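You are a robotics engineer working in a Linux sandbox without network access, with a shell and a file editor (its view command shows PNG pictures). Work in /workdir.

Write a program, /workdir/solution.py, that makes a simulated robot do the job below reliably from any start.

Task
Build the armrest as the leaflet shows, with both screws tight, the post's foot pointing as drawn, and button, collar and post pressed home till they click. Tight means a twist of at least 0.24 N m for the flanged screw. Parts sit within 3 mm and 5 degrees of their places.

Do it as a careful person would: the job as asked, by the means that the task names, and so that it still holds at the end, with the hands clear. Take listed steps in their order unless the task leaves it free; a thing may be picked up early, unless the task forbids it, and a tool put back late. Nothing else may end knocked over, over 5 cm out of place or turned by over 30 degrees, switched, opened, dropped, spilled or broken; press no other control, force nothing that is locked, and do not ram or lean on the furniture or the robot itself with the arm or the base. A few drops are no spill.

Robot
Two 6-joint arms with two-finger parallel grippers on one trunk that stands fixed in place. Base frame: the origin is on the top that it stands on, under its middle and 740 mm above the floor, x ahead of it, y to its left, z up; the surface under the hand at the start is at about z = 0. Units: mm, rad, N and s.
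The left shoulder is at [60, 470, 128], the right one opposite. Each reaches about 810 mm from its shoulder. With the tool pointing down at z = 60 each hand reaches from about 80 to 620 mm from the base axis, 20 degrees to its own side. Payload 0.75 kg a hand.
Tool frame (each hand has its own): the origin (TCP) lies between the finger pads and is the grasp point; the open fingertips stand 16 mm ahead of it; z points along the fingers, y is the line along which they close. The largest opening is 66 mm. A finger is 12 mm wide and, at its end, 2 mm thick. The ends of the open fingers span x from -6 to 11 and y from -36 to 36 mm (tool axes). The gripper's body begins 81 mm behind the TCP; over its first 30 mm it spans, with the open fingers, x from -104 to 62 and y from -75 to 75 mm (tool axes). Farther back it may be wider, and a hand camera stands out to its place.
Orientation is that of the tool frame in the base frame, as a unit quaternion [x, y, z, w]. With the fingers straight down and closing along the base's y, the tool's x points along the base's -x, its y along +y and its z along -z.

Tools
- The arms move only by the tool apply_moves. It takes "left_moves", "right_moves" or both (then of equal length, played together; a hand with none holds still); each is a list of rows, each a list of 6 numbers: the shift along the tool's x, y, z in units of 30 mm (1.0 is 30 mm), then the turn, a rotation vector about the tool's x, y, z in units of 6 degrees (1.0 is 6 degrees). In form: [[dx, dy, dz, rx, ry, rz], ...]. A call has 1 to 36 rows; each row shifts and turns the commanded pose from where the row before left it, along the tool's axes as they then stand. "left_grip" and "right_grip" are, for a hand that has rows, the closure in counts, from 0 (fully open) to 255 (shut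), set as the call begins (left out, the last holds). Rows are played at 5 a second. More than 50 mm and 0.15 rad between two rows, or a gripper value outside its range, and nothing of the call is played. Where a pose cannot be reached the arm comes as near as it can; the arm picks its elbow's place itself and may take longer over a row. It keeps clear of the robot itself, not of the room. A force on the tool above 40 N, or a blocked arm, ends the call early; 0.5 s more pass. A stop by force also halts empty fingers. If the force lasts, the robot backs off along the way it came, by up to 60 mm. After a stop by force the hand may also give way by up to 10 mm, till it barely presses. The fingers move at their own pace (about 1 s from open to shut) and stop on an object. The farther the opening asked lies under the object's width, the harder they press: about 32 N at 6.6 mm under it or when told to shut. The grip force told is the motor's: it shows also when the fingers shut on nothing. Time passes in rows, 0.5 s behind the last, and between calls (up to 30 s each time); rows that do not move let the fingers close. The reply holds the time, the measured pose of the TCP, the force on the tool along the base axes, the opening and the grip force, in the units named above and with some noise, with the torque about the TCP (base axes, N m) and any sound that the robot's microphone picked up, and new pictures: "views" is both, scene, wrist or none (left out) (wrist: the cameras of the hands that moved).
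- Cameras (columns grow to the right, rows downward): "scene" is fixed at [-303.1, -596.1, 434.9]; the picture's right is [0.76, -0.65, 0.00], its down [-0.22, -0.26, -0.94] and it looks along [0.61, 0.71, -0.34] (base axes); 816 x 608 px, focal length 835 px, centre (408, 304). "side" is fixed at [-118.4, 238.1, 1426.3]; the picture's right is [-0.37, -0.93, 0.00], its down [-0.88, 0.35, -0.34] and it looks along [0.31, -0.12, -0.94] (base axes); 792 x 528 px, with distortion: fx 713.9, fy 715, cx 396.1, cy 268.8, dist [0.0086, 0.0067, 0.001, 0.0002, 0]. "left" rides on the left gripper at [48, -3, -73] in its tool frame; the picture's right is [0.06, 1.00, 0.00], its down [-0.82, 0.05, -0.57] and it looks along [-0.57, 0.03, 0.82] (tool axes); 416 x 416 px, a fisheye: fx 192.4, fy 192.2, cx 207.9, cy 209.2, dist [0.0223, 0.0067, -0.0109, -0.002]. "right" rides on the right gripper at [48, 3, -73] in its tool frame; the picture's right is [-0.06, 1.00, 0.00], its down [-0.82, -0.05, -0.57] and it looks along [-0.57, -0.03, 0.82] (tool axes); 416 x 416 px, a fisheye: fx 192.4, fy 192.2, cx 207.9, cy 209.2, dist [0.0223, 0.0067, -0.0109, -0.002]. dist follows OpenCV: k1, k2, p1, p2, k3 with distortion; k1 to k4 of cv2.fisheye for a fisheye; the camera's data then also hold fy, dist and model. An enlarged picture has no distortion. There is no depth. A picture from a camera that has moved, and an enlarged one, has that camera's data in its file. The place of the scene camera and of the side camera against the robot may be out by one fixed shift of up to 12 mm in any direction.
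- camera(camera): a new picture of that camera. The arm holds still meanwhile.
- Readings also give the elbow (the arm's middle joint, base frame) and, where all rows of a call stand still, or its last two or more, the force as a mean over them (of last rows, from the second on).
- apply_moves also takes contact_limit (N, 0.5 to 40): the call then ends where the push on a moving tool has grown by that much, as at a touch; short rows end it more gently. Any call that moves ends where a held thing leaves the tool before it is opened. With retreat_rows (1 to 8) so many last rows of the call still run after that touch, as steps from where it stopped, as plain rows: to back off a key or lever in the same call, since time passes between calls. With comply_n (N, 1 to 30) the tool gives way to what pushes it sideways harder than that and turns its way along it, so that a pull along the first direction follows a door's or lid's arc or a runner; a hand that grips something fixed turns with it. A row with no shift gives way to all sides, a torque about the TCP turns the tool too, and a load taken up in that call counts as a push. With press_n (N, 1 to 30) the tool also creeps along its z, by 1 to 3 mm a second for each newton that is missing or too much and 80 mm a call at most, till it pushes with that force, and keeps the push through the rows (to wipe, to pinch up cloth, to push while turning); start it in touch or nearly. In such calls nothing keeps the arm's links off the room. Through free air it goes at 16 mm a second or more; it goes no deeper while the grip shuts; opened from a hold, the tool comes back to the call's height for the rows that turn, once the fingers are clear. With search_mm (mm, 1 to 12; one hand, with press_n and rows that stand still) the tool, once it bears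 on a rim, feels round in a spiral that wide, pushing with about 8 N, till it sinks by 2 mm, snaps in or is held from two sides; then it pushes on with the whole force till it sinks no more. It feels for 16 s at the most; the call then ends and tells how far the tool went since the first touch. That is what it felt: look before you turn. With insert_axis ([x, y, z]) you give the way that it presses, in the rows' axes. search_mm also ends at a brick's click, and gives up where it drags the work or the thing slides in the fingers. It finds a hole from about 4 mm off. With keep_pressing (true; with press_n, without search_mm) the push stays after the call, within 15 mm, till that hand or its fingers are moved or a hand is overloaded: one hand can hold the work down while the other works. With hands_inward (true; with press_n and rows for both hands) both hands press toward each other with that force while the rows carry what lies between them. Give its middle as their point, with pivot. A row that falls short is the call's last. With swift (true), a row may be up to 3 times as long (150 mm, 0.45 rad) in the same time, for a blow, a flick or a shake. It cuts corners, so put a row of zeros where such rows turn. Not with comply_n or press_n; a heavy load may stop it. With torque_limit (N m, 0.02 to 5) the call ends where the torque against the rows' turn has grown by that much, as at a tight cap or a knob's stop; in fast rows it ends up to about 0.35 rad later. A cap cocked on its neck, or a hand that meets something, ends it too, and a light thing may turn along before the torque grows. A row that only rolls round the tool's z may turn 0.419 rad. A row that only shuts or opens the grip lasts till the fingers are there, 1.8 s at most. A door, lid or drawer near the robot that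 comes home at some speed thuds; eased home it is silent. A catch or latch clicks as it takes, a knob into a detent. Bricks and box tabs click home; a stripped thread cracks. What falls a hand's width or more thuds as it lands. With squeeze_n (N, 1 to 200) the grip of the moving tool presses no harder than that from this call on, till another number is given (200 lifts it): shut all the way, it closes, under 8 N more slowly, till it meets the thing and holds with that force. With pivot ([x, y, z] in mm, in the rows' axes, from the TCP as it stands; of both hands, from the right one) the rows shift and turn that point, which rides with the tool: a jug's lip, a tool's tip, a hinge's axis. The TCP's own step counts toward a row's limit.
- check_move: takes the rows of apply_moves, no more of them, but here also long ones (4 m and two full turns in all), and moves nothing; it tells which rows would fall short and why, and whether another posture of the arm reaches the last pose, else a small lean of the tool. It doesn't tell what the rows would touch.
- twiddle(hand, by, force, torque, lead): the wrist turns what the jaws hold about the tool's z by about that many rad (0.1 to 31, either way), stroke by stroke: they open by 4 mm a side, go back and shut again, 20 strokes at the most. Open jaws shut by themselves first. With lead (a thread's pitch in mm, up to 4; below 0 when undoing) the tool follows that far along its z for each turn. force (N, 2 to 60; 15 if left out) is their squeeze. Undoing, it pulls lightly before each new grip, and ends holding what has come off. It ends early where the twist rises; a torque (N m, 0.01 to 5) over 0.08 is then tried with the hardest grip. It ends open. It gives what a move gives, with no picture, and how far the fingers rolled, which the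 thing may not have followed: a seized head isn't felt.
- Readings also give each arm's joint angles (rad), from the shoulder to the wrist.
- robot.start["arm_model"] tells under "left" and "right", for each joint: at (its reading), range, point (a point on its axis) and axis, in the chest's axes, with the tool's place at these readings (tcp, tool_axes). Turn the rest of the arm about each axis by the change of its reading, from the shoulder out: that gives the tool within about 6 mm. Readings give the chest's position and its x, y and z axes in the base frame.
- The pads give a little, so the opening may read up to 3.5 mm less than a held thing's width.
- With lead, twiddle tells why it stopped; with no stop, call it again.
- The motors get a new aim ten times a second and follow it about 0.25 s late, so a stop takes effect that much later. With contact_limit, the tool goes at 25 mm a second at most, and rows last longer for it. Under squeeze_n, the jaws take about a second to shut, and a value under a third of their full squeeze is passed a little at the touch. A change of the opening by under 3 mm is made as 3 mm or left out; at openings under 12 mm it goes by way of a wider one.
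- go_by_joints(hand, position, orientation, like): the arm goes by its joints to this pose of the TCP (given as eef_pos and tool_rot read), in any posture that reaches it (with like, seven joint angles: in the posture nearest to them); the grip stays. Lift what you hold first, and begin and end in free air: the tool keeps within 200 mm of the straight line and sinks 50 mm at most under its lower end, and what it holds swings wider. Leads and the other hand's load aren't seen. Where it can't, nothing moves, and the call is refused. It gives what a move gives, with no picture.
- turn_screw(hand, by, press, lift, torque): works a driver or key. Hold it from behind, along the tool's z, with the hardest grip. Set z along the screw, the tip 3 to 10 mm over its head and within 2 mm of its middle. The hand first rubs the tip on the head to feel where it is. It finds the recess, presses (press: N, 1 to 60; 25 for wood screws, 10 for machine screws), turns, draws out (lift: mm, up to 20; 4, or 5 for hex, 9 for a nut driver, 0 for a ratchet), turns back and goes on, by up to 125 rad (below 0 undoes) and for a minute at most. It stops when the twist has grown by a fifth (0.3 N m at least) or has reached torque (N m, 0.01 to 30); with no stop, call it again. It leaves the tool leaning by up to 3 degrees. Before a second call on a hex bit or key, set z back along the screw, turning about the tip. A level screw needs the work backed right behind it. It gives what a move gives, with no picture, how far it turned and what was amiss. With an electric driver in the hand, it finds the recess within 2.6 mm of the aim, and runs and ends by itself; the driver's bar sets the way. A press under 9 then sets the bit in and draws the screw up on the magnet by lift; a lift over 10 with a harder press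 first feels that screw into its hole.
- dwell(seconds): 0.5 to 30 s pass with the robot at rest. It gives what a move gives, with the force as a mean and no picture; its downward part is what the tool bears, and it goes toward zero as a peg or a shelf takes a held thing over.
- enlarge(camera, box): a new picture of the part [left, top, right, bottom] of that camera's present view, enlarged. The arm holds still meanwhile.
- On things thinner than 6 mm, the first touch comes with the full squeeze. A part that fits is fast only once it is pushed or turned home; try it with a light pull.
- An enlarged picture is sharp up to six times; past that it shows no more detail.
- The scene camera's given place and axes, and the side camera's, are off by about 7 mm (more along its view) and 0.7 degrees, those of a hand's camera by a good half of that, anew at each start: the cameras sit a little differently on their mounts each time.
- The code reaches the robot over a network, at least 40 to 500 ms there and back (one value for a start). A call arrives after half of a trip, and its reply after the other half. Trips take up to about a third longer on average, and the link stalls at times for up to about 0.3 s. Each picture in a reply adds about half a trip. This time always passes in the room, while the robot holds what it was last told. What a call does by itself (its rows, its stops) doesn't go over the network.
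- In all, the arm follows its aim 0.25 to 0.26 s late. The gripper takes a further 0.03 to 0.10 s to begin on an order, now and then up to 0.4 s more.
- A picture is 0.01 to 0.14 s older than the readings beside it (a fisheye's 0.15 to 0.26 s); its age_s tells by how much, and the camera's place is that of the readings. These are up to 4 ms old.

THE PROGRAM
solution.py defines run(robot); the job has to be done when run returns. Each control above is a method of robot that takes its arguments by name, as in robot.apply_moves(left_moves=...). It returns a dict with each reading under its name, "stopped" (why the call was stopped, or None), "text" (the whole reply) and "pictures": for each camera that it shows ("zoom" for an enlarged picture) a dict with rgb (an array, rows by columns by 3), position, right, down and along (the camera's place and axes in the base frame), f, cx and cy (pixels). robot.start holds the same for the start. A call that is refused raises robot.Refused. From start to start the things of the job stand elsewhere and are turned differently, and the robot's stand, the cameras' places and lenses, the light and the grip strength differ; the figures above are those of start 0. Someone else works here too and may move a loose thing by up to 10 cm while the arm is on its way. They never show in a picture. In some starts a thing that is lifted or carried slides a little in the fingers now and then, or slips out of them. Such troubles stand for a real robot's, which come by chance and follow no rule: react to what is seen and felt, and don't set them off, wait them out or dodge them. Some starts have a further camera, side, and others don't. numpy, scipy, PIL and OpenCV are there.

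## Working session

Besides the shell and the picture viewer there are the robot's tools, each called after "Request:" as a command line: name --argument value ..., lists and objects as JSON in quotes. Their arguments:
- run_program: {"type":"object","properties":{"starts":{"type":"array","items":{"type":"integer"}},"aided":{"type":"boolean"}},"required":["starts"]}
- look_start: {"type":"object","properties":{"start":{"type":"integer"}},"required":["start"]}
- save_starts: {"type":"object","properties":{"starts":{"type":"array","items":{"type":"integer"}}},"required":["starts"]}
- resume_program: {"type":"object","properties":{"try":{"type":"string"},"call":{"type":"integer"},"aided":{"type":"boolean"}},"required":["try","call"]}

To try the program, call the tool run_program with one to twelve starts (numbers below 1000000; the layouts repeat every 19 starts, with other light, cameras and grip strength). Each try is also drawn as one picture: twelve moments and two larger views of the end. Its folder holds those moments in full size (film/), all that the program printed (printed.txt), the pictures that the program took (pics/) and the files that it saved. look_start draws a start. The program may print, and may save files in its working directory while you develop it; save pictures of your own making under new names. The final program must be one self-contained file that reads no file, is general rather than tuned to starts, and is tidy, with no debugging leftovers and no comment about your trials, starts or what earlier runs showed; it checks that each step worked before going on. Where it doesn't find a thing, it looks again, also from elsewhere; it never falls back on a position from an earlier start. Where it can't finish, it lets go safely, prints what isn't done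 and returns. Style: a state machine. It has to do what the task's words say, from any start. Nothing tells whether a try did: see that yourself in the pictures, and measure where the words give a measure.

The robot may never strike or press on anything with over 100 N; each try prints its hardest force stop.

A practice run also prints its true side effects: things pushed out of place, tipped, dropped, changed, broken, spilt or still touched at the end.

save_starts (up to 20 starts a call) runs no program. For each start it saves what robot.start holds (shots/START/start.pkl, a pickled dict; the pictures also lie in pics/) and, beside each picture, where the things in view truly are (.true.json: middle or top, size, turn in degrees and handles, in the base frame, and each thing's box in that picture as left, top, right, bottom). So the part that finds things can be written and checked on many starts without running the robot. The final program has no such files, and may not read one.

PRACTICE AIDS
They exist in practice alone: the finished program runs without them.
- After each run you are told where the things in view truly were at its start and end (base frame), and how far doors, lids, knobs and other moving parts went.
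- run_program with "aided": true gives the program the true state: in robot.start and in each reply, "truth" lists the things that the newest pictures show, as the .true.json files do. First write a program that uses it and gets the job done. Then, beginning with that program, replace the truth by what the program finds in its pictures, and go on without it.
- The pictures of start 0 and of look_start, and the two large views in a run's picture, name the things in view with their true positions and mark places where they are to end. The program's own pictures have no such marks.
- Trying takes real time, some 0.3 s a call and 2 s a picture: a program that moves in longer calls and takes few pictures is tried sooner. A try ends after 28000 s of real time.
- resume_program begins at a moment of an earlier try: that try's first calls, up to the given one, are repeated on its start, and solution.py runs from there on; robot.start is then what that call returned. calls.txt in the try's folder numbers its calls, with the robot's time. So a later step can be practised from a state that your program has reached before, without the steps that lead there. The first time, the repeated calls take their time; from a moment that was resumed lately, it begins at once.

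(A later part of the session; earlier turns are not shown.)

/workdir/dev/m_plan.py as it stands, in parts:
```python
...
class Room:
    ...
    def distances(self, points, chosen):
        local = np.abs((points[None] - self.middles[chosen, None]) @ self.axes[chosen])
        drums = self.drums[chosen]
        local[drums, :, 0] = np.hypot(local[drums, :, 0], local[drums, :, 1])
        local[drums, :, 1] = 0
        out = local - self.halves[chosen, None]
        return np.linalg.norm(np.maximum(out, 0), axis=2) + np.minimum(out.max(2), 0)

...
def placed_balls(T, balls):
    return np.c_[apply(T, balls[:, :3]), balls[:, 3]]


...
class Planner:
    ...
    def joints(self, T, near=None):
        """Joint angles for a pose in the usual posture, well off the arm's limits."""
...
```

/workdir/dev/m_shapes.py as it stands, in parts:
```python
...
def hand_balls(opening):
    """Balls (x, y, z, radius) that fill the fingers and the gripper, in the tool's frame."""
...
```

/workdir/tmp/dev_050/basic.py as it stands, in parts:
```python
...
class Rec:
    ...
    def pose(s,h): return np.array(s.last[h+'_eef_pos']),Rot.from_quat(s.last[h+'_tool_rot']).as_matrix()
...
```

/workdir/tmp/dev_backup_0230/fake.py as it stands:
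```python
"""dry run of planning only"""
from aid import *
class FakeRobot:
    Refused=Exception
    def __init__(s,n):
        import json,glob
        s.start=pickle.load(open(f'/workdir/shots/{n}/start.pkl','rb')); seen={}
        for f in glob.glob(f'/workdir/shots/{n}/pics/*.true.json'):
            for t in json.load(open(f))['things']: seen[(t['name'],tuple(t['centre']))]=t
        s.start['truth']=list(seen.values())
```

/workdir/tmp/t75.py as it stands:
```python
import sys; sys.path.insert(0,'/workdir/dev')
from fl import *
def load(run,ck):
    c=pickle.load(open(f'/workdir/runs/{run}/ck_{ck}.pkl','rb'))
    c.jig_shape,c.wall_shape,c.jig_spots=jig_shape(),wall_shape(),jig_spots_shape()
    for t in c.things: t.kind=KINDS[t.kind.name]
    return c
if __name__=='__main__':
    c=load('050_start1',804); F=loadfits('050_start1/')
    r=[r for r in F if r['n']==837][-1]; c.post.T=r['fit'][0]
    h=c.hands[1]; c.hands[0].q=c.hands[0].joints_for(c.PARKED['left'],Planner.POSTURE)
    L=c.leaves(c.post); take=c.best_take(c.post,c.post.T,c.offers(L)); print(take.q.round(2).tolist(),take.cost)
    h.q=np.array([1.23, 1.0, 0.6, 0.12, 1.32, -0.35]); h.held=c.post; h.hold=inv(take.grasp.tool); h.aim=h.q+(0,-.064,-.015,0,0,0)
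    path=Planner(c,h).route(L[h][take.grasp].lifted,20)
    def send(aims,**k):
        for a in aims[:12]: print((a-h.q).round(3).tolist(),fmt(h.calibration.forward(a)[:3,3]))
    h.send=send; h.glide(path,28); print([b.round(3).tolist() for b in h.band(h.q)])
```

View /workdir/tmp/m.jpg

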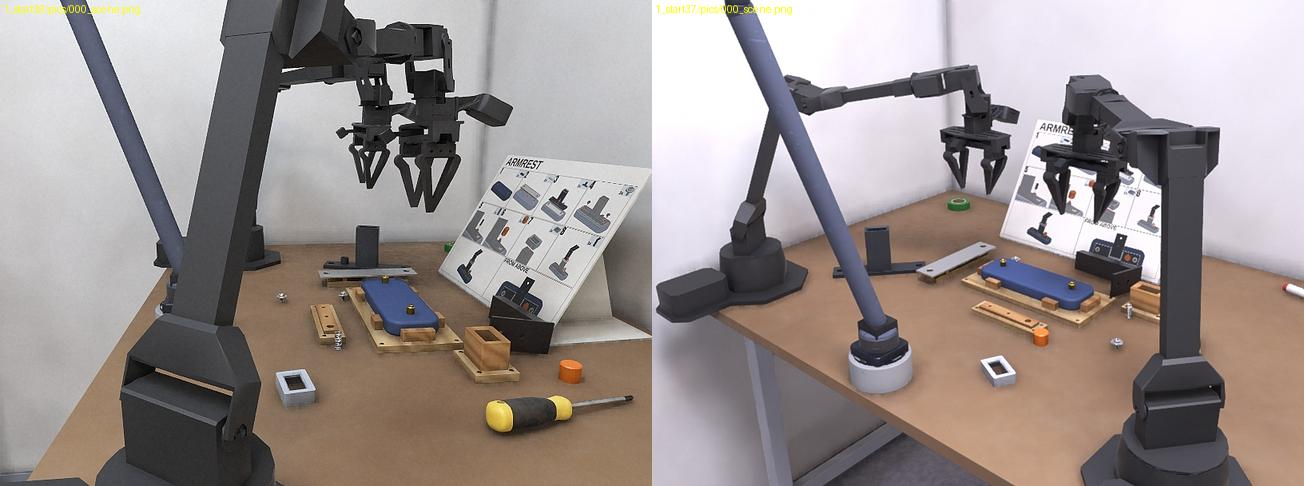

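```bash
cd /workdir; cat tmp/t83.py; for d in runs/04[4-9]_* runs/05[01]_*; do n=$(grep -h "closed . 1[89]\.[0-9]* [0-9.]* 20$" $d/log.txt 2>/dev/null | awk '{print $1}' | tail -3); for k in $n; do p=$(grep -B6 "^$k .*closed" $d/log.txt | grep -c "pick . post"); if [ "$p" != 0 ]; then echo "== $d $k"; grep -h "^$((k+1)) \|^$((k+2)) " $d/trace.txt | cut -c1-12,20-210; fi; done; done 2>/dev/null | head -130
```

```text
from t50 import *
POST.reach=0.99
for n in range(19):
    c=fake_job(n); th=c.post; out=[]
    for h in c.hands:
        p=Planner(c,h,th); st=p.stances(POST.alike(th.T))
        out+=[(round(max(h.calibration.loads(q)[1,0] for q in (s.q,s.lifted)),3),h.side[0],int(g.point[2]),tl(s)) for g,s in st.items()]
    print(n,fmt(th.middle),'yaw %.0f'%heading(th.T[:3,2]),*['%.3f%s z%d t%s'%o for o in sorted(out)[:3]],sep=' | ')
== runs/048_start0 636
637 r  6 mov da    0  -12  -89    3   96    3 |dq   -1    4  -71    1   86    2 |a-q    2  -60  -22   -4   10    4 |ld    3  -33  -14   -2    5    1 | [483.4 -207.8 39.9] [1.2 0.7 -8.2] 0.02 19.8
638 r 22 dri da   23 -605  918 1630 -972 -404 |dq   20 -655  902 1607 -955 -398 |a-q    5  -10   -6   19   -7   -2 |ld    3  -29  -14    9    0    1 | [333.9 22.5 171.3] [1.10 -0.90 -1.80] 0.15 19.8
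== runs/049_start0 672
673 r  6 mov da   -0  -12  -87    2   90    8 |dq   -0    4  -66    0   78    0 |a-q    0  -55  -33   -2   16    8 |ld    3  -24  -23   -3   10    4 | [483.7 -206.9 37.8] [0.2 1.4 -7.9] -0.01 19.8
674 r 25 dri da   29 -655  930 1632 -983 -404 |dq   27 -660  900 1611 -957 -388 |a-q    3  -50   -3   19  -10   -9 |ld    3  -25  -16   10   -0   -2 | [330.8 25.6 173.7] [6.0 5.5 -3.2] 0.14 19.8
== runs/049_start2 711
712 r  6 mov da   -0  -62  -61   -1   76    2 |dq    1  -15  -38   -1   71    9 |a-q    4  -55  -31    2   14    1 |ld    3  -32  -21    2    9    1 | [415.3 -210.7 52.9] [0.3 -1.0 -7.9] 0.04 19.7
713 r 29 dri da -647 -200  432  -45 -230 -3354 |dq -644 -247  405  -40 -212 -3352 |a-q   -0   -9   -5   -4   -4   -1 |ld    2  -28  -15   -1    3    1 | [617.6 -411.6 53.3] [1.50 0.60 -1.40] -0.06 19.7
== runs/049_start2 743
744 r  6 mov da   -1  -49  -39  -25   82   33 |dq   -2  -32  -34  -19   88   22 |a-q    0  -54  -18    2    4    5 |ld   -0  -32  -11    3    3    2 | [615.7 -413.3 38.7] [0.0 0.2 -8.2] -0.03 19.7
745 r 26 dri da  725  -58 -225 1152   29 2252 |dq  723 -103 -232 1138   34 2253 |a-q    2   -9  -11   16   -1    4 |ld   -0  -30  -17   10    3    5 | [391.4 -23.4 172.7] [1.40 -0.10 -1.00] 0.18 19.7
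== runs/050_start1 1021
1022 r  6 mo  da    0  -84  -44  -12   75   17 |dq    4   -2  -39  -19   72   21 |a-q   -0  -88  -17    7   -2   -2 |ld    2  -51   -7    7   -6   -3 | [251.3 243.8 25.0] [1.2 3.8 -9.9] 0.00 19.7
1023 r 32 dr  da  -62   85 -226   77  286  400 |dq  -62   -3 -243   84  284  398 |a-q    0    0    0    0    0    0 |ld    2  -51   -7    7   -6   -3 | [304.8 228.0 93.7] [-5.4 -10.6 -6.7] -0.04 19.7
== runs/050_start1 1054
1055 r  6 mo  da    0  -83  -50  -12   80   15 |dq    2   -1  -44  -11   73   15 |a-q    1  -90  -17   -2   -5    7 |ld    1  -51   -8    1   -8    4 | [248.7 246.2 26.9] [3.7 8.4 -9.1] 0.01 19.7
1056 r 30 dr  da  -42   87  -38   48  115  234 |dq  -41   -3  -55   46  110  241 |a-q    0    0    0    0    0    0 |ld    1  -51   -8    1   -8    4 | [285.8 230.6 36.4] [-4.3 -9.7 -5.4] -0.06 19.7
== runs/050_start1 1091
1092 r  6 mo  da    0  -83  -46  -14   75   20 |dq   -0   -1  -47  -13   84   17 |a-q   -0  -93  -11    4   -9    3 |ld   -1  -55   -4    5   -8    1 | [248.8 245.6 26.1] [0.8 4.9 -8.9] -0.01 19.7
1093 r 32 dr  da  -55   84 -231   51  293  357 |dq  -55  -10 -242   55  284  360 |a-q    0    0    0    0    0    0 |ld   -1  -55   -4    5   -8    1 | [298.8 229.8 98.4] [-0.2 -0.7 -2.1] 0.03 19.7
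== runs/050_start15 79
80 r  6 moveda   -0  -92  -55  -17  113   24 |dq    1  -50  -40  -17  108   24 |a-q   -3  -40  -13    4    1   -1 |ld   -2  -21   -6    5   -2   -3 | [214.3 -102.8 40.7] [0.8 0.6 -9.0] -0.01 19.8
81 r 19 drivda -872  108 -104 -114  -25  924 |dq -871   70 -112 -105  -20  914 |a-q   -4   -2   -5   -5   -4    9 |ld   -2  -20  -10   -0   -1    2 | [516.0 -455.2 49.5] [1.00 0.40 -0.60] -0.01 19.8
== runs/050_start16 70
71 l  6 moveda    0  -72  -77   11   88  -32 |dq    0   -9  -68   12   85  -38 |a-q   -2  -69  -21   -6    2    3 |ld   -1  -36  -16   -6    1    4 | [461.9 107.0 46.8] [1.5 -0.3 -8.1] 0.05 19.7
72 l 42 drivda   10   26  103    7   65  -21 |dq    8  -43   82    2   67  -18 |a-q    0    0    0    0    0    0 |ld   -1  -35  -16   -6    1    4 | [443.8 127.6 51.0] [0.6 0.0 -3.5] -0.03 19.7
== runs/050_start3 799
800 r  6 mov da   -0  -52  -85    8   89  -18 |dq    0    1  -67    2   78  -10 |a-q   -5  -76    8    3  -11   -4 |ld   -6  -49   17    1  -16   -2 | [163.6 81.3 39.7] [2.0 2.6 -6.7] 0.02 19.6
801 r 31 dri da -1144 -401  818  117 -290 1468 |dq -1140 -475  834  115 -297 1468 |a-q   -9   -2   -7    5   -5   -4 |ld   -6  -28   -3    1   -6   -5 | [581.0 -369.1 53.4] [0.80 0.00 -0.20] 0.01 19.6
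== runs/050_start3 827
828 r  6 mov da   -0  -86  -38  -23   87   27 |dq    4  -37  -29  -30   87   31 |a-q   -9  -43  -20   10   -4  -14 |ld   -8  -20  -14   10   -6  -15 | [579.7 -367.2 36.2] [0.6 0.2 -8.5] -0.03 19.6
829 r 26 dri da  690  158 -562 1101   53 2285 |dq  688  133 -596 1075   51 2300 |a-q   -6  -18   14   37   -2  -30 |ld   -8  -36   -0   26   -2  -23 | [405.4 36.4 171.9] [0.10 -0.50 -1.40] 0.15 19.6
== runs/050_start5 643
644 r  6 mov da   -0  -70  -46  -10   71   23 |dq   -1  -16  -33   -9   75   23 |a-q   -4  -59  -26    1    7   -2 |ld   -3  -32  -17    4    4   -5 | [558.2 -140.1 35.4] [0.5 -0.4 -8.0] -0.07 19.6
645 r 34 dri da  379 -473  415 1075 -392 2944 |dq  373 -474  390 1061 -381 2937 |a-q    2  -58   -1   15   -4    5 |ld   -1  -35  -11    9    2   -1 | [394.8 -5.0 170.9] [7.6 5.0 -3.2] 0.20 19.6
== runs/050_start6 387
388 r  6 mov da    0  -92  -35   41   98  -49 |dq   -1  -49  -32   44   99  -47 |a-q   -5  -45  -13   -5   -2   -2 |ld   -4  -25   -6   -4   -3    0 | [473.1 -342.5 49.5] [-0.6 -0.1 -9.1] 0.05 19.8
389 r 24 dri da  407 -159  190  265  289 -2205 |dq  401 -197  170  253  299 -2202 |a-q    1   -8    7    7  -12   -5 |ld   -2  -21   -2    1   -7   -0 | [193.5 -101.6 50.7] [1.10 1.30 -1.30] 0.03 19.8
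== runs/050_start6 1183
1184 r  6 mo  da   -0  -74  -49  -51  119   62 |dq    0  -66  -32  -44  115   43 |a-q   -2  -39  -11    9   -1    4 |ld   -1  -24   -2   11   -6   -2 | [189.4 -104.2 39.5] [-1.2 1.0 -9.3] 0.00 19.8
1185 r 32 dr  da -331  431 -902 1102  215 2330 |dq -326  412 -927 1078  217 2348 |a-q   -6  -20   14   33   -3  -13 |ld   -3  -41    3   23   -1   -6 | [393.5 -22.7 171.7] [0.90 1.00 -1.60] 0.17 19.8
== runs/050_start7 717
718 r  6 mov da   -0  -95  -53  -36  115   54 |dq   -8  -63  -38  -31  109   42 |a-q   10  -40   -3  -11   -8   29 |ld    6  -24    4   -6  -12   19 | [147.6 -125.1 45.2] [-0.3 0.0 -3.9] -0.03 23.0
719 r 36 dri da -215  380 -853  974   30 3049 |dq -199  369 -857  946   33 3080 |a-q   -5  -29    1   17  -10   -3 |ld    0  -46    7    7   -7    2 | [403.7 -14.6 165.5] [-5.8 -5.2 -5.5] 0.16 19.8
== runs/050_start9 865
866 r  6 mov da   -0  -66  -42    4   76  -19 |dq    3  -26  -28    4   66  -18 |a-q    1  -52  -26   -0   18    4 |ld    2  -32  -16   -0   12    6 | [377.7 -224.7 41.7] [-0.6 0.1 -8.8] 0.03 19.6
867 r 22 dri da  -63 -297  143 1442 -838 -675 |dq  -65 -292  129 1444 -806 -695 |a-q    3  -57  -12   -2  -13   24 |ld    2  -36  -19   -3   -1   20 | [348.4 87.3 169.2] [7.1 7.4 -3.0] 0.15 19.6
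== runs/051_start20 716
717 l  6 mov da   -0  -76  -36   23   57  -40 |dq    1  -23  -21   26   63  -31 |a-q    5  -67  -17   -7    0   -5 |ld    3  -41   -4   -9   -6   -0 | [476.0 -50.7 64.9] [-0.4 -0.1 -8.1] 0.02 19.7
718 l 29 dri da  263 -377  673  702 -163 -2182 |dq  266 -432  653  691 -155 -2190 |a-q    2  -12    2    4   -8    3 |ld    3  -31   -4   -3   -3    4 | [586.3 413.2 51.2] [1.50 0.10 -1.50] 0.05 19.7
== runs/051_start20 816
817 l  6 mov da   -0  -49  -48  -12   89   15 |dq   -4  -32  -35   -7   86    3 |a-q    5  -56  -13   -4    2   12 |ld    2  -33   -5   -1   -2    5 | [582.0 410.7 40.2] [-0.8 -0.3 -7.4] 0.00 19.7
818 l 20 dri da -911   76  -52  -44  186 -1927 |dq -905   37  -73  -51  187 -1912 |a-q   -1  -17    7    2    2   -3 |ld    1  -36   -2   -2    4    3 | [207.9 196.5 45.2] [1.40 -2.00 -1.00] 0.00 19.7
== runs/051_start20 845
846 r  6 mov da   -1  -84  -38   -3   74    7 |dq    2  -24  -35   -9   75   11 |a-q   -3  -61  -22    4   -1    1 |ld   -2  -32  -14    6   -3   -1 | [207.2 194.6 37.5] [0.3 -0.3 -8.7] 0.01 19.7
847 r 32 dri da -542 -266  123 1200 -184 1994 |dq -541 -302  112 1187 -182 1993 |a-q   -5  -25  -11   17   -4    2 |ld   -2  -42  -17   11   -2    3 | [395.8 34.7 175.9] [5.2 3.8 -2.0] 0.02 19.7
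== runs/051_start27 10273
10274 r  6 m   da    1 -102  -45   -5  126    8 |dq    0  -66  -44    0  122    6 |a-q   17   -8  -18  -10  -18   38 |ld   18    9  -11   -6  -21   33 | [217.2 -247.8 44.4] [0.4 1.1 -9.2] 0.00 19.8
10275 r  1 d   da   11  -24   30  -10  -38   17 |dq    9  -31   20  -13  -32   20 |a-q   19   -1   -9   -8  -24   35 |ld   18   11  -13   -6  -20   32 | [217.9 -247.0 49.2] [2.2 5.9 -5.7] -0.01 19.8
== runs/051_start27 10702
10703 r  6 m   da    1 -103  -55   -3  123    6 |dq   -3  -61  -50    2  121   -2 |a-q   17  -11  -14  -10  -23   34 |ld   16    9   -9   -6  -26   27 | [217.2 -246.5 44.3] [0.1 0.4 -9.3] -0.01 19.8
10704 r  1 d   da  -14   -8  -12   14   19  -26 |dq   -8  -13   -7    3   14  -14 |a-q   12   -6  -19    1  -18   22 |ld   15    9  -11   -4  -24   27 | [219.0 -245.8 49.3] [-0.8 0.3 -9.2] 0.05 19.8
== runs/051_start27 11124
11125 r  6 m   da    0 -101  -48   -4  117    7 |dq    0  -66  -40   -2  113    9 |a-q   17   -8  -22  -10  -17   33 |ld   18    9  -14   -7  -22   29 | [217.2 -250.1 44.4] [0.4 0.8 -9.0] 0.00 19.8
11126 r  2 d   da    8  -38   41   -9  -58  -12 |dq    4  -38   25   -7  -47  -10 |a-q   21   -9   -6  -11  -29   31 |ld   19    8  -14   -8  -23   32 | [219.0 -245.8 49.7] [3.1 4.7 -5.4] -0.05 19.8
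== runs/051_start29 833
834 l  6 mov da    2  -53  -74    4   85  -22 |dq    0   -2  -63    2   82  -16 |a-q   -1  -75  -10   -1    4   -4 |ld    1  -45   -4   -3    2   -1 | [283.7 -68.6 62.0] [0.5 -1.7 -7.1] 0.01 19.7
835 l 17 dri da  177 -782 1417  -61 -888 -1101 |dq  171 -848 1410  -62 -883 -1103 |a-q    5   -9   -4   -1   -1   -2 |ld    2  -27   -7    0    2   -4 | [205.4 213.5 51.9] [-1.60 0.20 -0.20] 0.00 19.7
== runs/051_start29 861
862 r  6 mov da    0  -78  -44  -10   76   10 |dq    0  -19  -34   -9   69    7 |a-q    0  -67  -20    2    1    6 |ld    1  -38   -9    2   -4    3 | [207.3 211.0 35.8] [-0.3 -0.8 -8.9] -0.02 19.7
863 r 32 dri da -655 -428  427 1267 -182 1867 |dq -652 -487  416 1257 -178 1871 |a-q   -3   -8   -9   11   -2    2 |ld   -0  -30  -15    6    0    4 | [400.1 -19.3 172.5] [0.80 0.20 -1.50] 0.21 19.7
== runs/051_start30 674
675 r  6 mov da    0  -65  -77    1   89   -4 |dq   -2   -9  -54    3   74   -5 |a-q   -1  -75   -1    2   -1    1 |ld   -0  -48    8    4   -7    3 | [502.0 -297.7 41.7] [-0.4 -0.3 -7.7] 0.01 19.6
676 r 22 dri da  824 -771 1293  -23 -431 1931 |dq  819 -839 1292  -25 -426 1930 |a-q    4   -6    0    4   -5    2 |ld    1  -23   -3    5   -2    0 | [146.4 -127.6 50.0] [-0.10 0.50 -1.40] -0.02 19.6
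== runs/051_start30 703
704 r  6 mov da   -0  -73  -53  -45  114   65 |dq   -0  -65  -41  -41  111   56 |a-q    2  -38  -13    4    4    9 |ld    4  -23   -5    6    0    5 | [147.2 -125.6 43.7] [-0.1 0.4 -8.7] -0.05 19.6
705 r 36 dri da -198  391 -855 1007   26 3014 |dq -191  367 -847  994   32 3018 |a-q   -6  -14  -21   18   -2    5 |ld   -1  -36  -10   12    2    2 | [398.5 -12.3 168.5] [-5.7 -5.3 -6.0] 0.17 19.6
== runs/051_start31 989
990 r  6 mov da   -0  -89  -38  -45   79   66 |dq    1  -45  -26  -50   74   66 |a-q    2  -47  -12   12   -1   -1 |ld    1  -26   -6   13   -4   -4 | [506.1 -354.8 38.5] [0.2 0.2 -8.5] -0.10 19.8
991 r 28 dri da  838   50 -568  454   71 3418 |dq  836   15 -563  443   80 3418 |a-q    5  -12  -17   22   -9   -1 |ld    2  -32   -8   16   -5   -4 | [385.6 -18.1 171.6] [-5.4 -5.7 -5.6] 0.22 19.8
== runs/051_start32 785
786 r  6 mov da   -0  -69  -49   -8   71   25 |dq   -1  -14  -49   -7   70   21 |a-q    0  -72  -11   -1   -1    4 |ld    1  -45   -3    1   -5    2 | [485.0 -130.5 41.1] [-1.3 0.1 -8.0] -0.04 19.8
787 r 34 dri da  304 -571  613 1064 -571 3342 |dq  296 -579  592 1046 -557 3344 |a-q    8  -64   10   17  -15    2 |ld    4  -43   -0    9   -9    0 | [390.7 -19.7 171.8] [8.4 4.8 -3.2] 0.11 19.8
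== runs/051_start33 1085
1086 r  6 mo  da    1  -92  -44   37   98  -49 |dq    1  -49  -28   35   95  -37 |a-q   -0  -39  -10   -6   -8   -5 |ld    2  -20   -2   -9  -10    2 | [403.1 -232.3 39.7] [-0.7 -1.4 -9.1] 0.05 19.8
1087 r 23 dr  da -168  168 -584 1646 -148  247 |dq -171  138 -594 1627 -147  244 |a-q    3   -9   -0   13   -9   -2 |ld    4  -30   -7    2   -7    3 | [341.0 34.1 166.9] [0.70 1.00 -1.10] 0.14 19.8
== runs/051_start34 903
904 r  6 mov da   -1  -93  -49  -36  105   48 |dq    2  -54  -36  -47  107   60 |a-q   -6  -46  -15    6    9   -4 |ld   -5  -28   -7    8    6   -6 | [214.1 -114.1 38.9] [1.3 0.1 -9.5] -0.03 19.6
905 r 32 dri da  -74  484 -1006  963   74 2810 |dq  -75  455 -1013  955   82 2801 |a-q   -4  -17   -7   14    1    5 |ld   -3  -40  -13   10    5    3 | [400.8 31.8 173.8] [1.10 0.90 -1.40] 0.13 19.6
== runs/051_start35 848
849 l  6 mov da   -0  -71   -9  -11   28   71 |dq    0  -62   -0  -12   18   65 |a-q    8  -46  -12   16   10    4 |ld    5  -22   -7   16    4   -1 | [440.6 379.6 179.3] [3.7 -2.7 -8.5] -0.13 19.7
850 l 33 dri da  467   25 -357 -871 -252 3558 |dq  471  -16 -366 -867 -231 3564 |a-q    4   -5   -3   11  -11   -2 |ld    3  -28   -8   14   -4   -4 | [490.2 331.3 48.3] [0.8 -0.4 -2.5] 0.05 19.7
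== runs/051_start35 875
876 l  6 mov da    0  -85  -44   16   80  -28 |dq   -1  -30  -34   18   78  -23 |a-q    1  -53  -21   -3    3   -1 |ld    1  -27  -16   -4    1    2 | [487.2 327.1 41.4] [1.7 0.3 -8.0] 0.03 19.7
877 l 31 dri da -718 -303   86 -1101 -288 -3258 |dq -716 -307   71 -1089 -286 -3262 |a-q    0  -49   -6  -15    0    3 |ld    2  -27  -13   -9    2    5 | [345.2 42.8 174.1] [6.2 -5.1 -3.7] -0.15 19.7
```

```bash
cd /workdir; grep -h "stopped in" runs/050_start1/log.txt runs/050_start16/log.txt | grep -v TROUBLE | cut -c1-260 | head -20; grep -h "^102[0-9] " runs/050_start1/trace.txt | cut -c1-220;  grep -h "^7[0-9] " runs/050_start16/trace.txt | cut -c1-220; cat tmp/t50.py; python tmp/t83.py
```

```text
  [670 apply_moves] stopped in row 3 (right hand): the force on the tool passed its limit at 40 N (the readings are from after the stop); the commanded pose is now the measured one None
  [845 apply_moves] stopped in row 5 (right hand): the arm was blocked; the commanded pose is now the measured one None
  [879 apply_moves] stopped in row 5 (right hand): the force on the tool passed its limit at 40 N (the readings are from after the stop); the commanded pose is now the measured one None
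  [914 apply_moves] stopped in row 4 (right hand): the force on the tool passed its limit at 40 N (the readings are from after the stop); the commanded pose is now the measured one None
  [955 apply_moves] stopped in row 5 (right hand): the force on the tool passed its limit at 40 N (the readings are from after the stop); the commanded pose is now the measured one None
  [990 apply_moves] stopped in row 7 (right hand): the arm was blocked; the commanded pose is now the measured one None
  [1023 apply_moves] stopped in row 10 (right hand): the arm was blocked; the commanded pose is now the measured one None
  [1056 apply_moves] stopped in row 6 (right hand): the arm was blocked; the commanded pose is now the measured one None
  [1093 apply_moves] stopped in row 9 (right hand): the arm was blocked; the commanded pose is now the measured one None
  [72 apply_moves] stopped in row 5 (left hand): the force on the tool passed its limit at 40 N (the readings are from after the stop); the commanded pose is now the measured one None
1020 r  1 pick       da    0    0    0    0    0    0 |dq    1    1   -2   -2   -4    1 |a-q    4   -6  -13   -1   -5    2 |ld    2  -34   -4    0   -5    1 | [251.9 140.7 14.9] [-2.3 -8.4 1.8] 0.12 19.7
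1021 r  1 pick       da    0    0    0    0    0    0 |dq    0    0   -0   -1   -0    0 |a-q    4   -6  -13    0   -5    2 |ld    2  -34   -4    0   -5    1 | [251.9 140.7 14.9] [-2.1 -7.2 2.5] 0.10 19.7
1022 r  6 move       da    0  -84  -44  -12   75   17 |dq    4   -2  -39  -19   72   21 |a-q   -0  -88  -17    7   -2   -2 |ld    2  -51   -7    7   -6   -3 | [251.3 243.8 25.0] [1.2 3.8 -9.9] 0.00 19.7
1023 r 32 drive      da  -62   85 -226   77  286  400 |dq  -62   -3 -243   84  284  398 |a-q    0    0    0    0    0    0 |ld    2  -51   -7    7   -6   -3 | [304.8 228.0 93.7] [-5.4 -10.6 -6.7] -0.04 19.7
1024 l  1 free       da   -9   18  -15   12   -3   -4 |dq   -2    6   -1    8   -2   -1 |a-q   -6  -63  -18    5    7  -33 |ld   -7  -58  -19   12    5  -34 | [342.0 380.3 232.7] [-4.8 1.6 -2.0] -0.03 65.7
1025 r  1 free       da    3  -50   -8    5   -4   -5 |dq    3   -1    5    0  -12   -7 |a-q   -1  -50  -12    7    6    4 |ld    2  -51   -7    7   -6   -3 | [302.5 230.5 94.5] [9.1 19.5 -3.5] -0.01 19.7
1027 r  6 drive      da   54 -102  228  -57 -265 -409 |dq   52   -4  218  -55 -260 -405 |a-q    4 -113   -3    1   -7   -2 |ld    1  -71  -11    5   -4   -0 | [249.8 242.7 23.0] [9.7 24.7 -9.0] 0.01 19.7
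1028 r  1 look       da    0    0    0    0    0    0 |dq    1   -2    2    0   -0    0 |a-q    3 -111   -5    0   -7   -2 |ld    1  -71  -11    5   -4   -0 | [249.3 242.7 23.4] [8.4 21.4 -8.9] 0.05 19.7
70 l  1 pick       da    0    0    0    0    0    0 |dq   -0    0    0    0    0   -0 |a-q   -2   -6  -12   -4   -1   -3 |ld   -1  -33  -17   -1    7   -2 | [468.2 32.3 15.4] [-4.3 4.8 3.5] 0.03 19.7
71 l  6 move       da    0  -72  -77   11   88  -32 |dq    0   -9  -68   12   85  -38 |a-q   -2  -69  -21   -6    2    3 |ld   -1  -36  -16   -6    1    4 | [461.9 107.0 46.8] [1.5 -0.3 -8.1] 0.05 19.7
72 l 42 drive      da   10   26  103    7   65  -21 |dq    8  -43   82    2   67  -18 |a-q    0    0    0    0    0    0 |ld   -1  -35  -16   -6    1    4 | [443.8 127.6 51.0] [0.6 0.0 -3.5] -0.03 19.7
73 l  1 free       da   -1  -35  -16   -6    1    4 |dq   -3    1   -9    0   -4    2 |a-q    3  -37   -6   -6    4    1 |ld   -1  -35  -16   -6    1    4 | [444.8 124.7 52.4] [3.9 -3.6 -5.8] 0.02 19.7
74 l  6 retreat    da   -1  -31  -89    3   74  -29 |dq   -2  -18  -99    4   80  -23 |a-q    3  -49    4   -6   -2   -4 |ld   -1  -35  -16   -6    1    4 | [447.9 122.1 90.9] [2.6 -1.1 -8.2] 0.02 19.7
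76 l  3 drive      da   -8   33   46  -11 -182   56 |dq   -5   30   51   -7 -178   54 |a-q   -3   -8  -11  -10   -4    0 |ld   -1  -37  -16   -7    1    0 | [463.9 105.8 47.5] [1.60 -0.40 -1.70] 0.01 19.7
77 l  1 look       da    0    0    0    0    0    0 |dq    0   -0    2   -1   -2    0 |a-q   -3   -7  -13  -10   -2    0 |ld   -1  -37  -16   -7    1    0 | [463.9 105.7 47.2] [1.12 -0.46 -1.41] -0.04 19.7
import sys; sys.path.insert(0,'/workdir/dev')
from fake import *
class Plan(Job):
    def note(s,*a): pass
    def find_studs(s): pass
    def search(s,*a): pass
    def pick(s,thing,take): s.take=take; return True
    def shift(s,thing,p):
        p=p[1:]
        s.line+=f' <{thing.kind.name[:3]} {p[0].hand.side[0]}{tl(p[0])}/{tl(p[1])} z{p[0].grasp.point[2]:.0f} to {fmt(apply(p[1].place,thing.kind.middle)[:2].round())} tilt {angle(p[1].place[:3,2],EZ):.0f}>'
        thing.T=p[1].place; s.shifts=getattr(s,'shifts',0)+1
        if thing.kind is SCREW and 100>angle(thing.T[:3,2],EZ)>70: thing.T=pose(thing.middle*(1,1,0),about(EZ,heading(thing.T[:3,2])+90))@SCREW.rests[1]
    def mount(s,thing):
        t0=time.time(); leaves=s.leaves(thing); offers=s.offers(leaves)
        try:
            s.fetch(thing,offers); take=s.take
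            lv=leaves[take.hand][take.grasp]; s.line+=f' {thing.kind.name[:3]}:{take.hand.side[0]}{tl(take)}/{tl(lv)}{"h"*(take.grasp.ledge>0)}({take.cost:.0f},w{max(st.hand.calibration.loads(q)[1,0] for st in (take,lv) for q in (st.q,st.lifted))*100:.0f})'
        except Trouble as e: s.line+=f' {thing.kind.name[:3]}:NONE{[len(v) for v in leaves.values()]}@{fmt(thing.middle.round())}{fmt(thing.T[:3,2])}'
        if time.time()-t0>5: s.line+='[%.0fs]'%(time.time()-t0)
        thing.T=s.seats[thing].T; thing.fixed=True
tl=lambda st:'%.0f'%angle(st.T[:3,2],-EZ)
def dry(c,name,driver=True):
    c.__class__=Plan; c.line=name
    if c.missing(): print(name,'missing',[t.kind.name for t in c.missing()]); return
    t0=time.time()
    try: c.do_arrange()
    except Trouble as e: c.line+=f' ARR:{e}'
    c.line+=' A[%.0fs]'%(time.time()-t0)
    for f in (c.do_plate,c.do_sleeve,c.do_insert): f()
    if driver:
        h=c.hands[1]; take=c.best_take(c.driver,c.driver.T,{h:dict.fromkeys(DRIVING,0)}); c.line+=' drv:'+('%.0f'%take.cost if take else 'NONE')
    for f in (c.do_spring,c.do_button,c.do_collar,c.do_post): f()
    print(c.line,flush=True)
if __name__=='__main__':
    for n in (range(int(sys.argv[1]),19,2) if len(sys.argv)==2 else map(int,sys.argv[2:])): dry(fake_job(n),f'{n:2d}')
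0 | [483.0 -111.0 24.0] | yaw 124 | 0.748r z45 t2 | 0.749r z45 t19 | 0.755r z45 t32
1 | [518.6 19.8 38.9] | yaw 88 | 0.783l z111 t39 | 0.792l z122 t28 | 0.802l z111 t28
2 | [497.1 -160.9 29.3] | yaw 55 | 0.688r z70 t15 | 0.727r z95 t15 | 0.753r z70 t3
3 | [236.1 42.8 29.5] | yaw -0 | 0.585l z70 t8 | 0.597l z45 t9 | 0.599l z95 t8
4 | [383.1 -107.1 27.0] | yaw -115 | 0.595r z111 t22 | 0.616r z122 t11 | 0.632r z111 t11
5 | [529.6 -230.8 21.5] | yaw -90 | 0.766r z111 t26 | 0.771r z122 t15 | 0.777r z111 t15
6 | [449.3 -252.2 40.4] | yaw 133 | 0.479r z122 t24 | 0.481r z122 t28 | 0.482r z111 t28
7 | [504.0 -185.2 21.4] | yaw -55 | 0.826r z70 t2 | 0.827r z45 t15 | 0.827r z45 t2
8 | [270.0 -148.0 22.0] | yaw -87 | 0.470r z111 t27 | 0.481r z122 t16 | 0.493r z111 t16
9 | [403.2 -142.6 21.0] | yaw 98 | 0.548r z45 t31 | 0.564r z45 t18 | 0.596r z45 t1
10 | [198.8 -40.7 31.4] | yaw -173 | 0.585r z70 t6 | 0.601r z95 t11 | 0.604r z45 t6
11 | [574.0 -332.9 19.9] | yaw 2 | 0.619r z45 t33 | 0.655r z45 t20 | 0.693r z70 t20
12 | [473.8 -205.9 21.0] | yaw -75 | 0.737r z122 t16 | 0.783r z45 t2 | 0.810r z45 t18
13 | [502.1 -211.8 29.1] | yaw -62 | 0.798r z45 t22 | 0.798r z95 t5 | 0.799r z70 t22
14 | [345.0 -182.0 22.0] | yaw 170 | 0.446r z111 t27 | 0.453r z122 t16 | 0.461r z111 t16
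15 | [186.1 -189.8 21.4] | yaw -81 | 0.336r z111 t27 | 0.347r z122 t16 | 0.359r z111 t16
16 | [432.9 22.0 28.5] | yaw -85 | 0.782l z45 t33 | 0.814l z45 t21 | 0.843l z70 t21
17 | [480.0 -63.0 29.0] | yaw -168 | 0.702r z111 t27 | 0.720r z122 t16 | 0.735r z111 t16
18 | [510.0 -82.0 28.0] | yaw -174 | 0.719r z111 t27 | 0.736r z122 t16 | 0.751r z111 t16
```

```bash
cd /workdir; cat > tmp/t97.py <<'EOF'
from t96 import *
c=load('051_start37',742); c.note=lambda *a:None; s=c.post; h=c.hands[1]
pl=Planner(c,h,s)
for g in s.kind.grasps:
    T=s.T@g.tool
    if T[2,2]<-0.5 and pl.joints(T) is not None:
        balls=hand_balls(27); margins = np.interp(balls[:, 2], (-80, -20, 16), (7, 3, 1))
        for back in (0,12,28):
            b=placed_balls(T@pose(-back*EZ),balls); d=pl.room.distances(b[:,:3],slice(None))-b[:,3]-margins; i,j=np.unravel_index(d.argmin(),d.shape)
            print(g.point[2],fmt(T[:3,3]),fmt(T[:3,2]),back,'%.1f'%d.min(),fmt(pl.room.middles[i]),fmt(pl.room.halves[i]),fmt(b[j]),fmt(balls[j]))
print([(t.kind.name,fmt(t.middle)) for t in c.things if t.T is not None])
EOF
cd tmp; python t97.py; sed -n 176,226p ../dev/m_shapes.py
```

```text
122.0 [540.9 -124.0 32.8] [-0.09 0.27 -0.96] 0 -9.0 [697.7 29.4 49.5] [80.0 210.0 49.8] [608.8 -167.3 102.9 12.0] [14.0 -63.0 -85.0 12.0]
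122.0 [540.9 -124.0 32.8] [-0.09 0.27 -0.96] 12 -1.7 [697.7 29.4 49.5] [80.0 210.0 49.8] [609.9 -170.6 114.4 12.0] [14.0 -63.0 -85.0 12.0]
122.0 [540.9 -124.0 32.8] [-0.09 0.27 -0.96] 28 1.9 [706.5 29.4 66.1] [71.2 210.0 66.4] [615.2 -148.2 136.9 12.0] [-14.0 -63.0 -85.0 12.0]
122.0 [540.7 -125.7 32.9] [-0.06 0.45 -0.89] 0 -8.9 [697.7 29.4 49.5] [80.0 210.0 49.8] [608.2 -170.7 100.9 12.0] [0.0 -63.0 -85.0 12.0]
122.0 [540.7 -125.7 32.9] [-0.06 0.45 -0.89] 12 -3.9 [697.7 29.4 49.5] [80.0 210.0 49.8] [606.8 -188.5 105.4 12.0] [14.0 -63.0 -85.0 12.0]
122.0 [540.7 -125.7 32.9] [-0.06 0.45 -0.89] 28 4.6 [706.5 29.4 66.1] [71.2 210.0 66.4] [612.1 -170.8 131.9 12.0] [-14.0 -63.0 -85.0 12.0]
111.0 [542.1 -113.1 32.5] [-0.09 0.27 -0.96] 0 -10.2 [697.7 29.4 49.5] [80.0 210.0 49.8] [610.0 -156.4 102.5 12.0] [14.0 -63.0 -85.0 12.0]
111.0 [542.1 -113.1 32.5] [-0.09 0.27 -0.96] 12 -2.5 [697.7 29.4 49.5] [80.0 210.0 49.8] [611.1 -159.6 114.0 12.0] [14.0 -63.0 -85.0 12.0]
111.0 [542.1 -113.1 32.5] [-0.09 0.27 -0.96] 28 0.7 [706.5 29.4 66.1] [71.2 210.0 66.4] [616.3 -137.2 136.6 12.0] [-14.0 -63.0 -85.0 12.0]
111.0 [541.9 -114.8 32.5] [-0.06 0.45 -0.89] 0 -10.2 [697.7 29.4 49.5] [80.0 210.0 49.8] [609.4 -159.7 100.5 12.0] [0.0 -63.0 -85.0 12.0]
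111.0 [541.9 -114.8 32.5] [-0.06 0.45 -0.89] 12 -7.2 [697.7 29.4 49.5] [80.0 210.0 49.8] [608.0 -177.5 105.1 12.0] [14.0 -63.0 -85.0 12.0]
111.0 [541.9 -114.8 32.5] [-0.06 0.45 -0.89] 28 3.4 [706.5 29.4 66.1] [71.2 210.0 66.4] [613.2 -159.9 131.6 12.0] [-14.0 -63.0 -85.0 12.0]
95.0 [543.7 -97.2 32.0] [-0.09 0.27 -0.96] 0 -12.0 [697.7 29.4 49.5] [80.0 210.0 49.8] [611.6 -140.5 102.0 12.0] [14.0 -63.0 -85.0 12.0]
95.0 [543.7 -97.2 32.0] [-0.09 0.27 -0.96] 12 -3.7 [697.7 29.4 49.5] [80.0 210.0 49.8] [612.7 -143.7 113.5 12.0] [14.0 -63.0 -85.0 12.0]
95.0 [543.7 -97.2 32.0] [-0.09 0.27 -0.96] 28 -1.0 [706.5 29.4 66.1] [71.2 210.0 66.4] [618.0 -121.3 136.0 12.0] [-14.0 -63.0 -85.0 12.0]
45.0 [548.7 -49.4 30.4] [-0.06 0.48 -0.88] 0 -16.8 [697.7 29.4 49.5] [80.0 210.0 49.8] [615.7 -97.0 97.0 12.0] [0.0 -63.0 -85.0 12.0]
45.0 [548.7 -49.4 30.4] [-0.06 0.48 -0.88] 12 -14.9 [697.7 29.4 49.5] [80.0 210.0 49.8] [614.3 -115.0 100.9 12.0] [14.0 -63.0 -85.0 12.0]
45.0 [548.7 -49.4 30.4] [-0.06 0.48 -0.88] 28 -3.0 [706.5 29.4 66.1] [71.2 210.0 66.4] [619.5 -98.3 128.0 12.0] [-14.0 -63.0 -85.0 12.0]
[('stand', '[0.00 0.00 0.00]'), ('pad', '[392.4 -10.1 44.1]'), ('leaflet', '[652.1 29.2 131.2]'), ('plate', '[392.1 -9.2 40.1]'), ('screwdriver', '[434.2 -316.4 14.7]'), ('sleeve', '[394.0 -9.6 92.0]'), ('post', '[508.2 -77.9 27.4]'), ('screw', '[393.1 -95.4 46.4]'), ('screw', '[392.9 74.4 46.4]'), ('spring', '[391.6 -63.3 64.0]'), ('button', '[392.9 -62.7 70.2]'), ('collar', '[392.7 -9.2 138.5]')]
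def stand_shape():
    """The robot's own foot and the feet of its arms, in the base frame."""
    shape = Shape()
    shape.drum(0, 0, 0, 130, 60, weight=0)
    shape.drum(-30, 0, 0, 900, 60, weight=0)
    for side in (1, -1):
        shape.drum(60, side * 470, 0, 22, 112, weight=0)
    return shape


def wall_shape():
    """The walls of the corner that the bench stands in, in the jig's frame."""
    shape = Shape()
    shape.solid(0, 712, 0, 2000, 2000, 100)
    shape.solid(490, 0, 0, 2000, 100, 2000)
    return shape


TIP = vec(3.4, 0, 16)       # the middle of the fingertips' ends in the tool's frame


def finger_shape(opening):
    """The edges of both fingertips as their own camera sees them, in the tool's frame."""
    shape = Shape(1.5, swell=0.01)
    for s in (1, -1):
        corners = TIP + (FINGER_OUTLINE + (0, opening / 2, 0)) * (1, s, 1)
        shape.line(corners[1], corners[1] + (7, s * 16.43, -36), -EZ, EX, trim=1.5)
        shape.line(corners[-1], corners[-2], -EZ, EX, trim=1.5)
        shape.line(corners[0], corners[-1], -EZ, EX, trim=1, weight=2)
    return shape


FINGER_OUTLINE = np.array([(5.14, 0, 0), (5.14, 1.54, 0), (16, 26, -55), (22, 26, -57), (25, 30, -64), (24, 31, -72),
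                           (16, 34, -78), (16, 34, -92), (-22, 7, -92), (-37, 7, -70), (-21.7, 4.7, -46), (-5.14, 0, 0)])


@functools.cache
def hand_balls(opening):
    """Balls (x, y, z, radius) that fill the fingers and the gripper, in the tool's frame."""
    balls = []
    for height in (0.5, 4, 8, 13, 19, 26, 35, 46, 58, 72, 86):
        back = min(height, 62)
        inner, outer = 0.1 * back, 1.54 + 0.45 * back
        near, far, radius = 5.14 + 0.2 * back + 8 * (height > 50), -5.14 - 0.4 * back, 0.5 + 0.08 * back
        for x in (near - radius, (near + far) / 2, far + radius):
            for y in (inner + radius, outer - radius):
                balls += [(TIP[0] + x, s * (opening / 2 + y), TIP[2] - height, radius) for s in (1, -1)]
    balls += [(x, y, -85, 12) for x in (-14, 0, 14) for y in (-63, -42, -21, 0, 21, 42, 63)]
    balls += [(x, y, -98, 17) for x in (-24, 24) for y in (-58, -29, 0, 29, 58)]
    balls += [(53, 0, -80, 15), (-55, 0, -130, 22), (-85, 0, -128, 30), (0, 0, -135, 32), (0, 0, -170, 32), (0, 0, -200, 34)]
    return np.array(balls)
```

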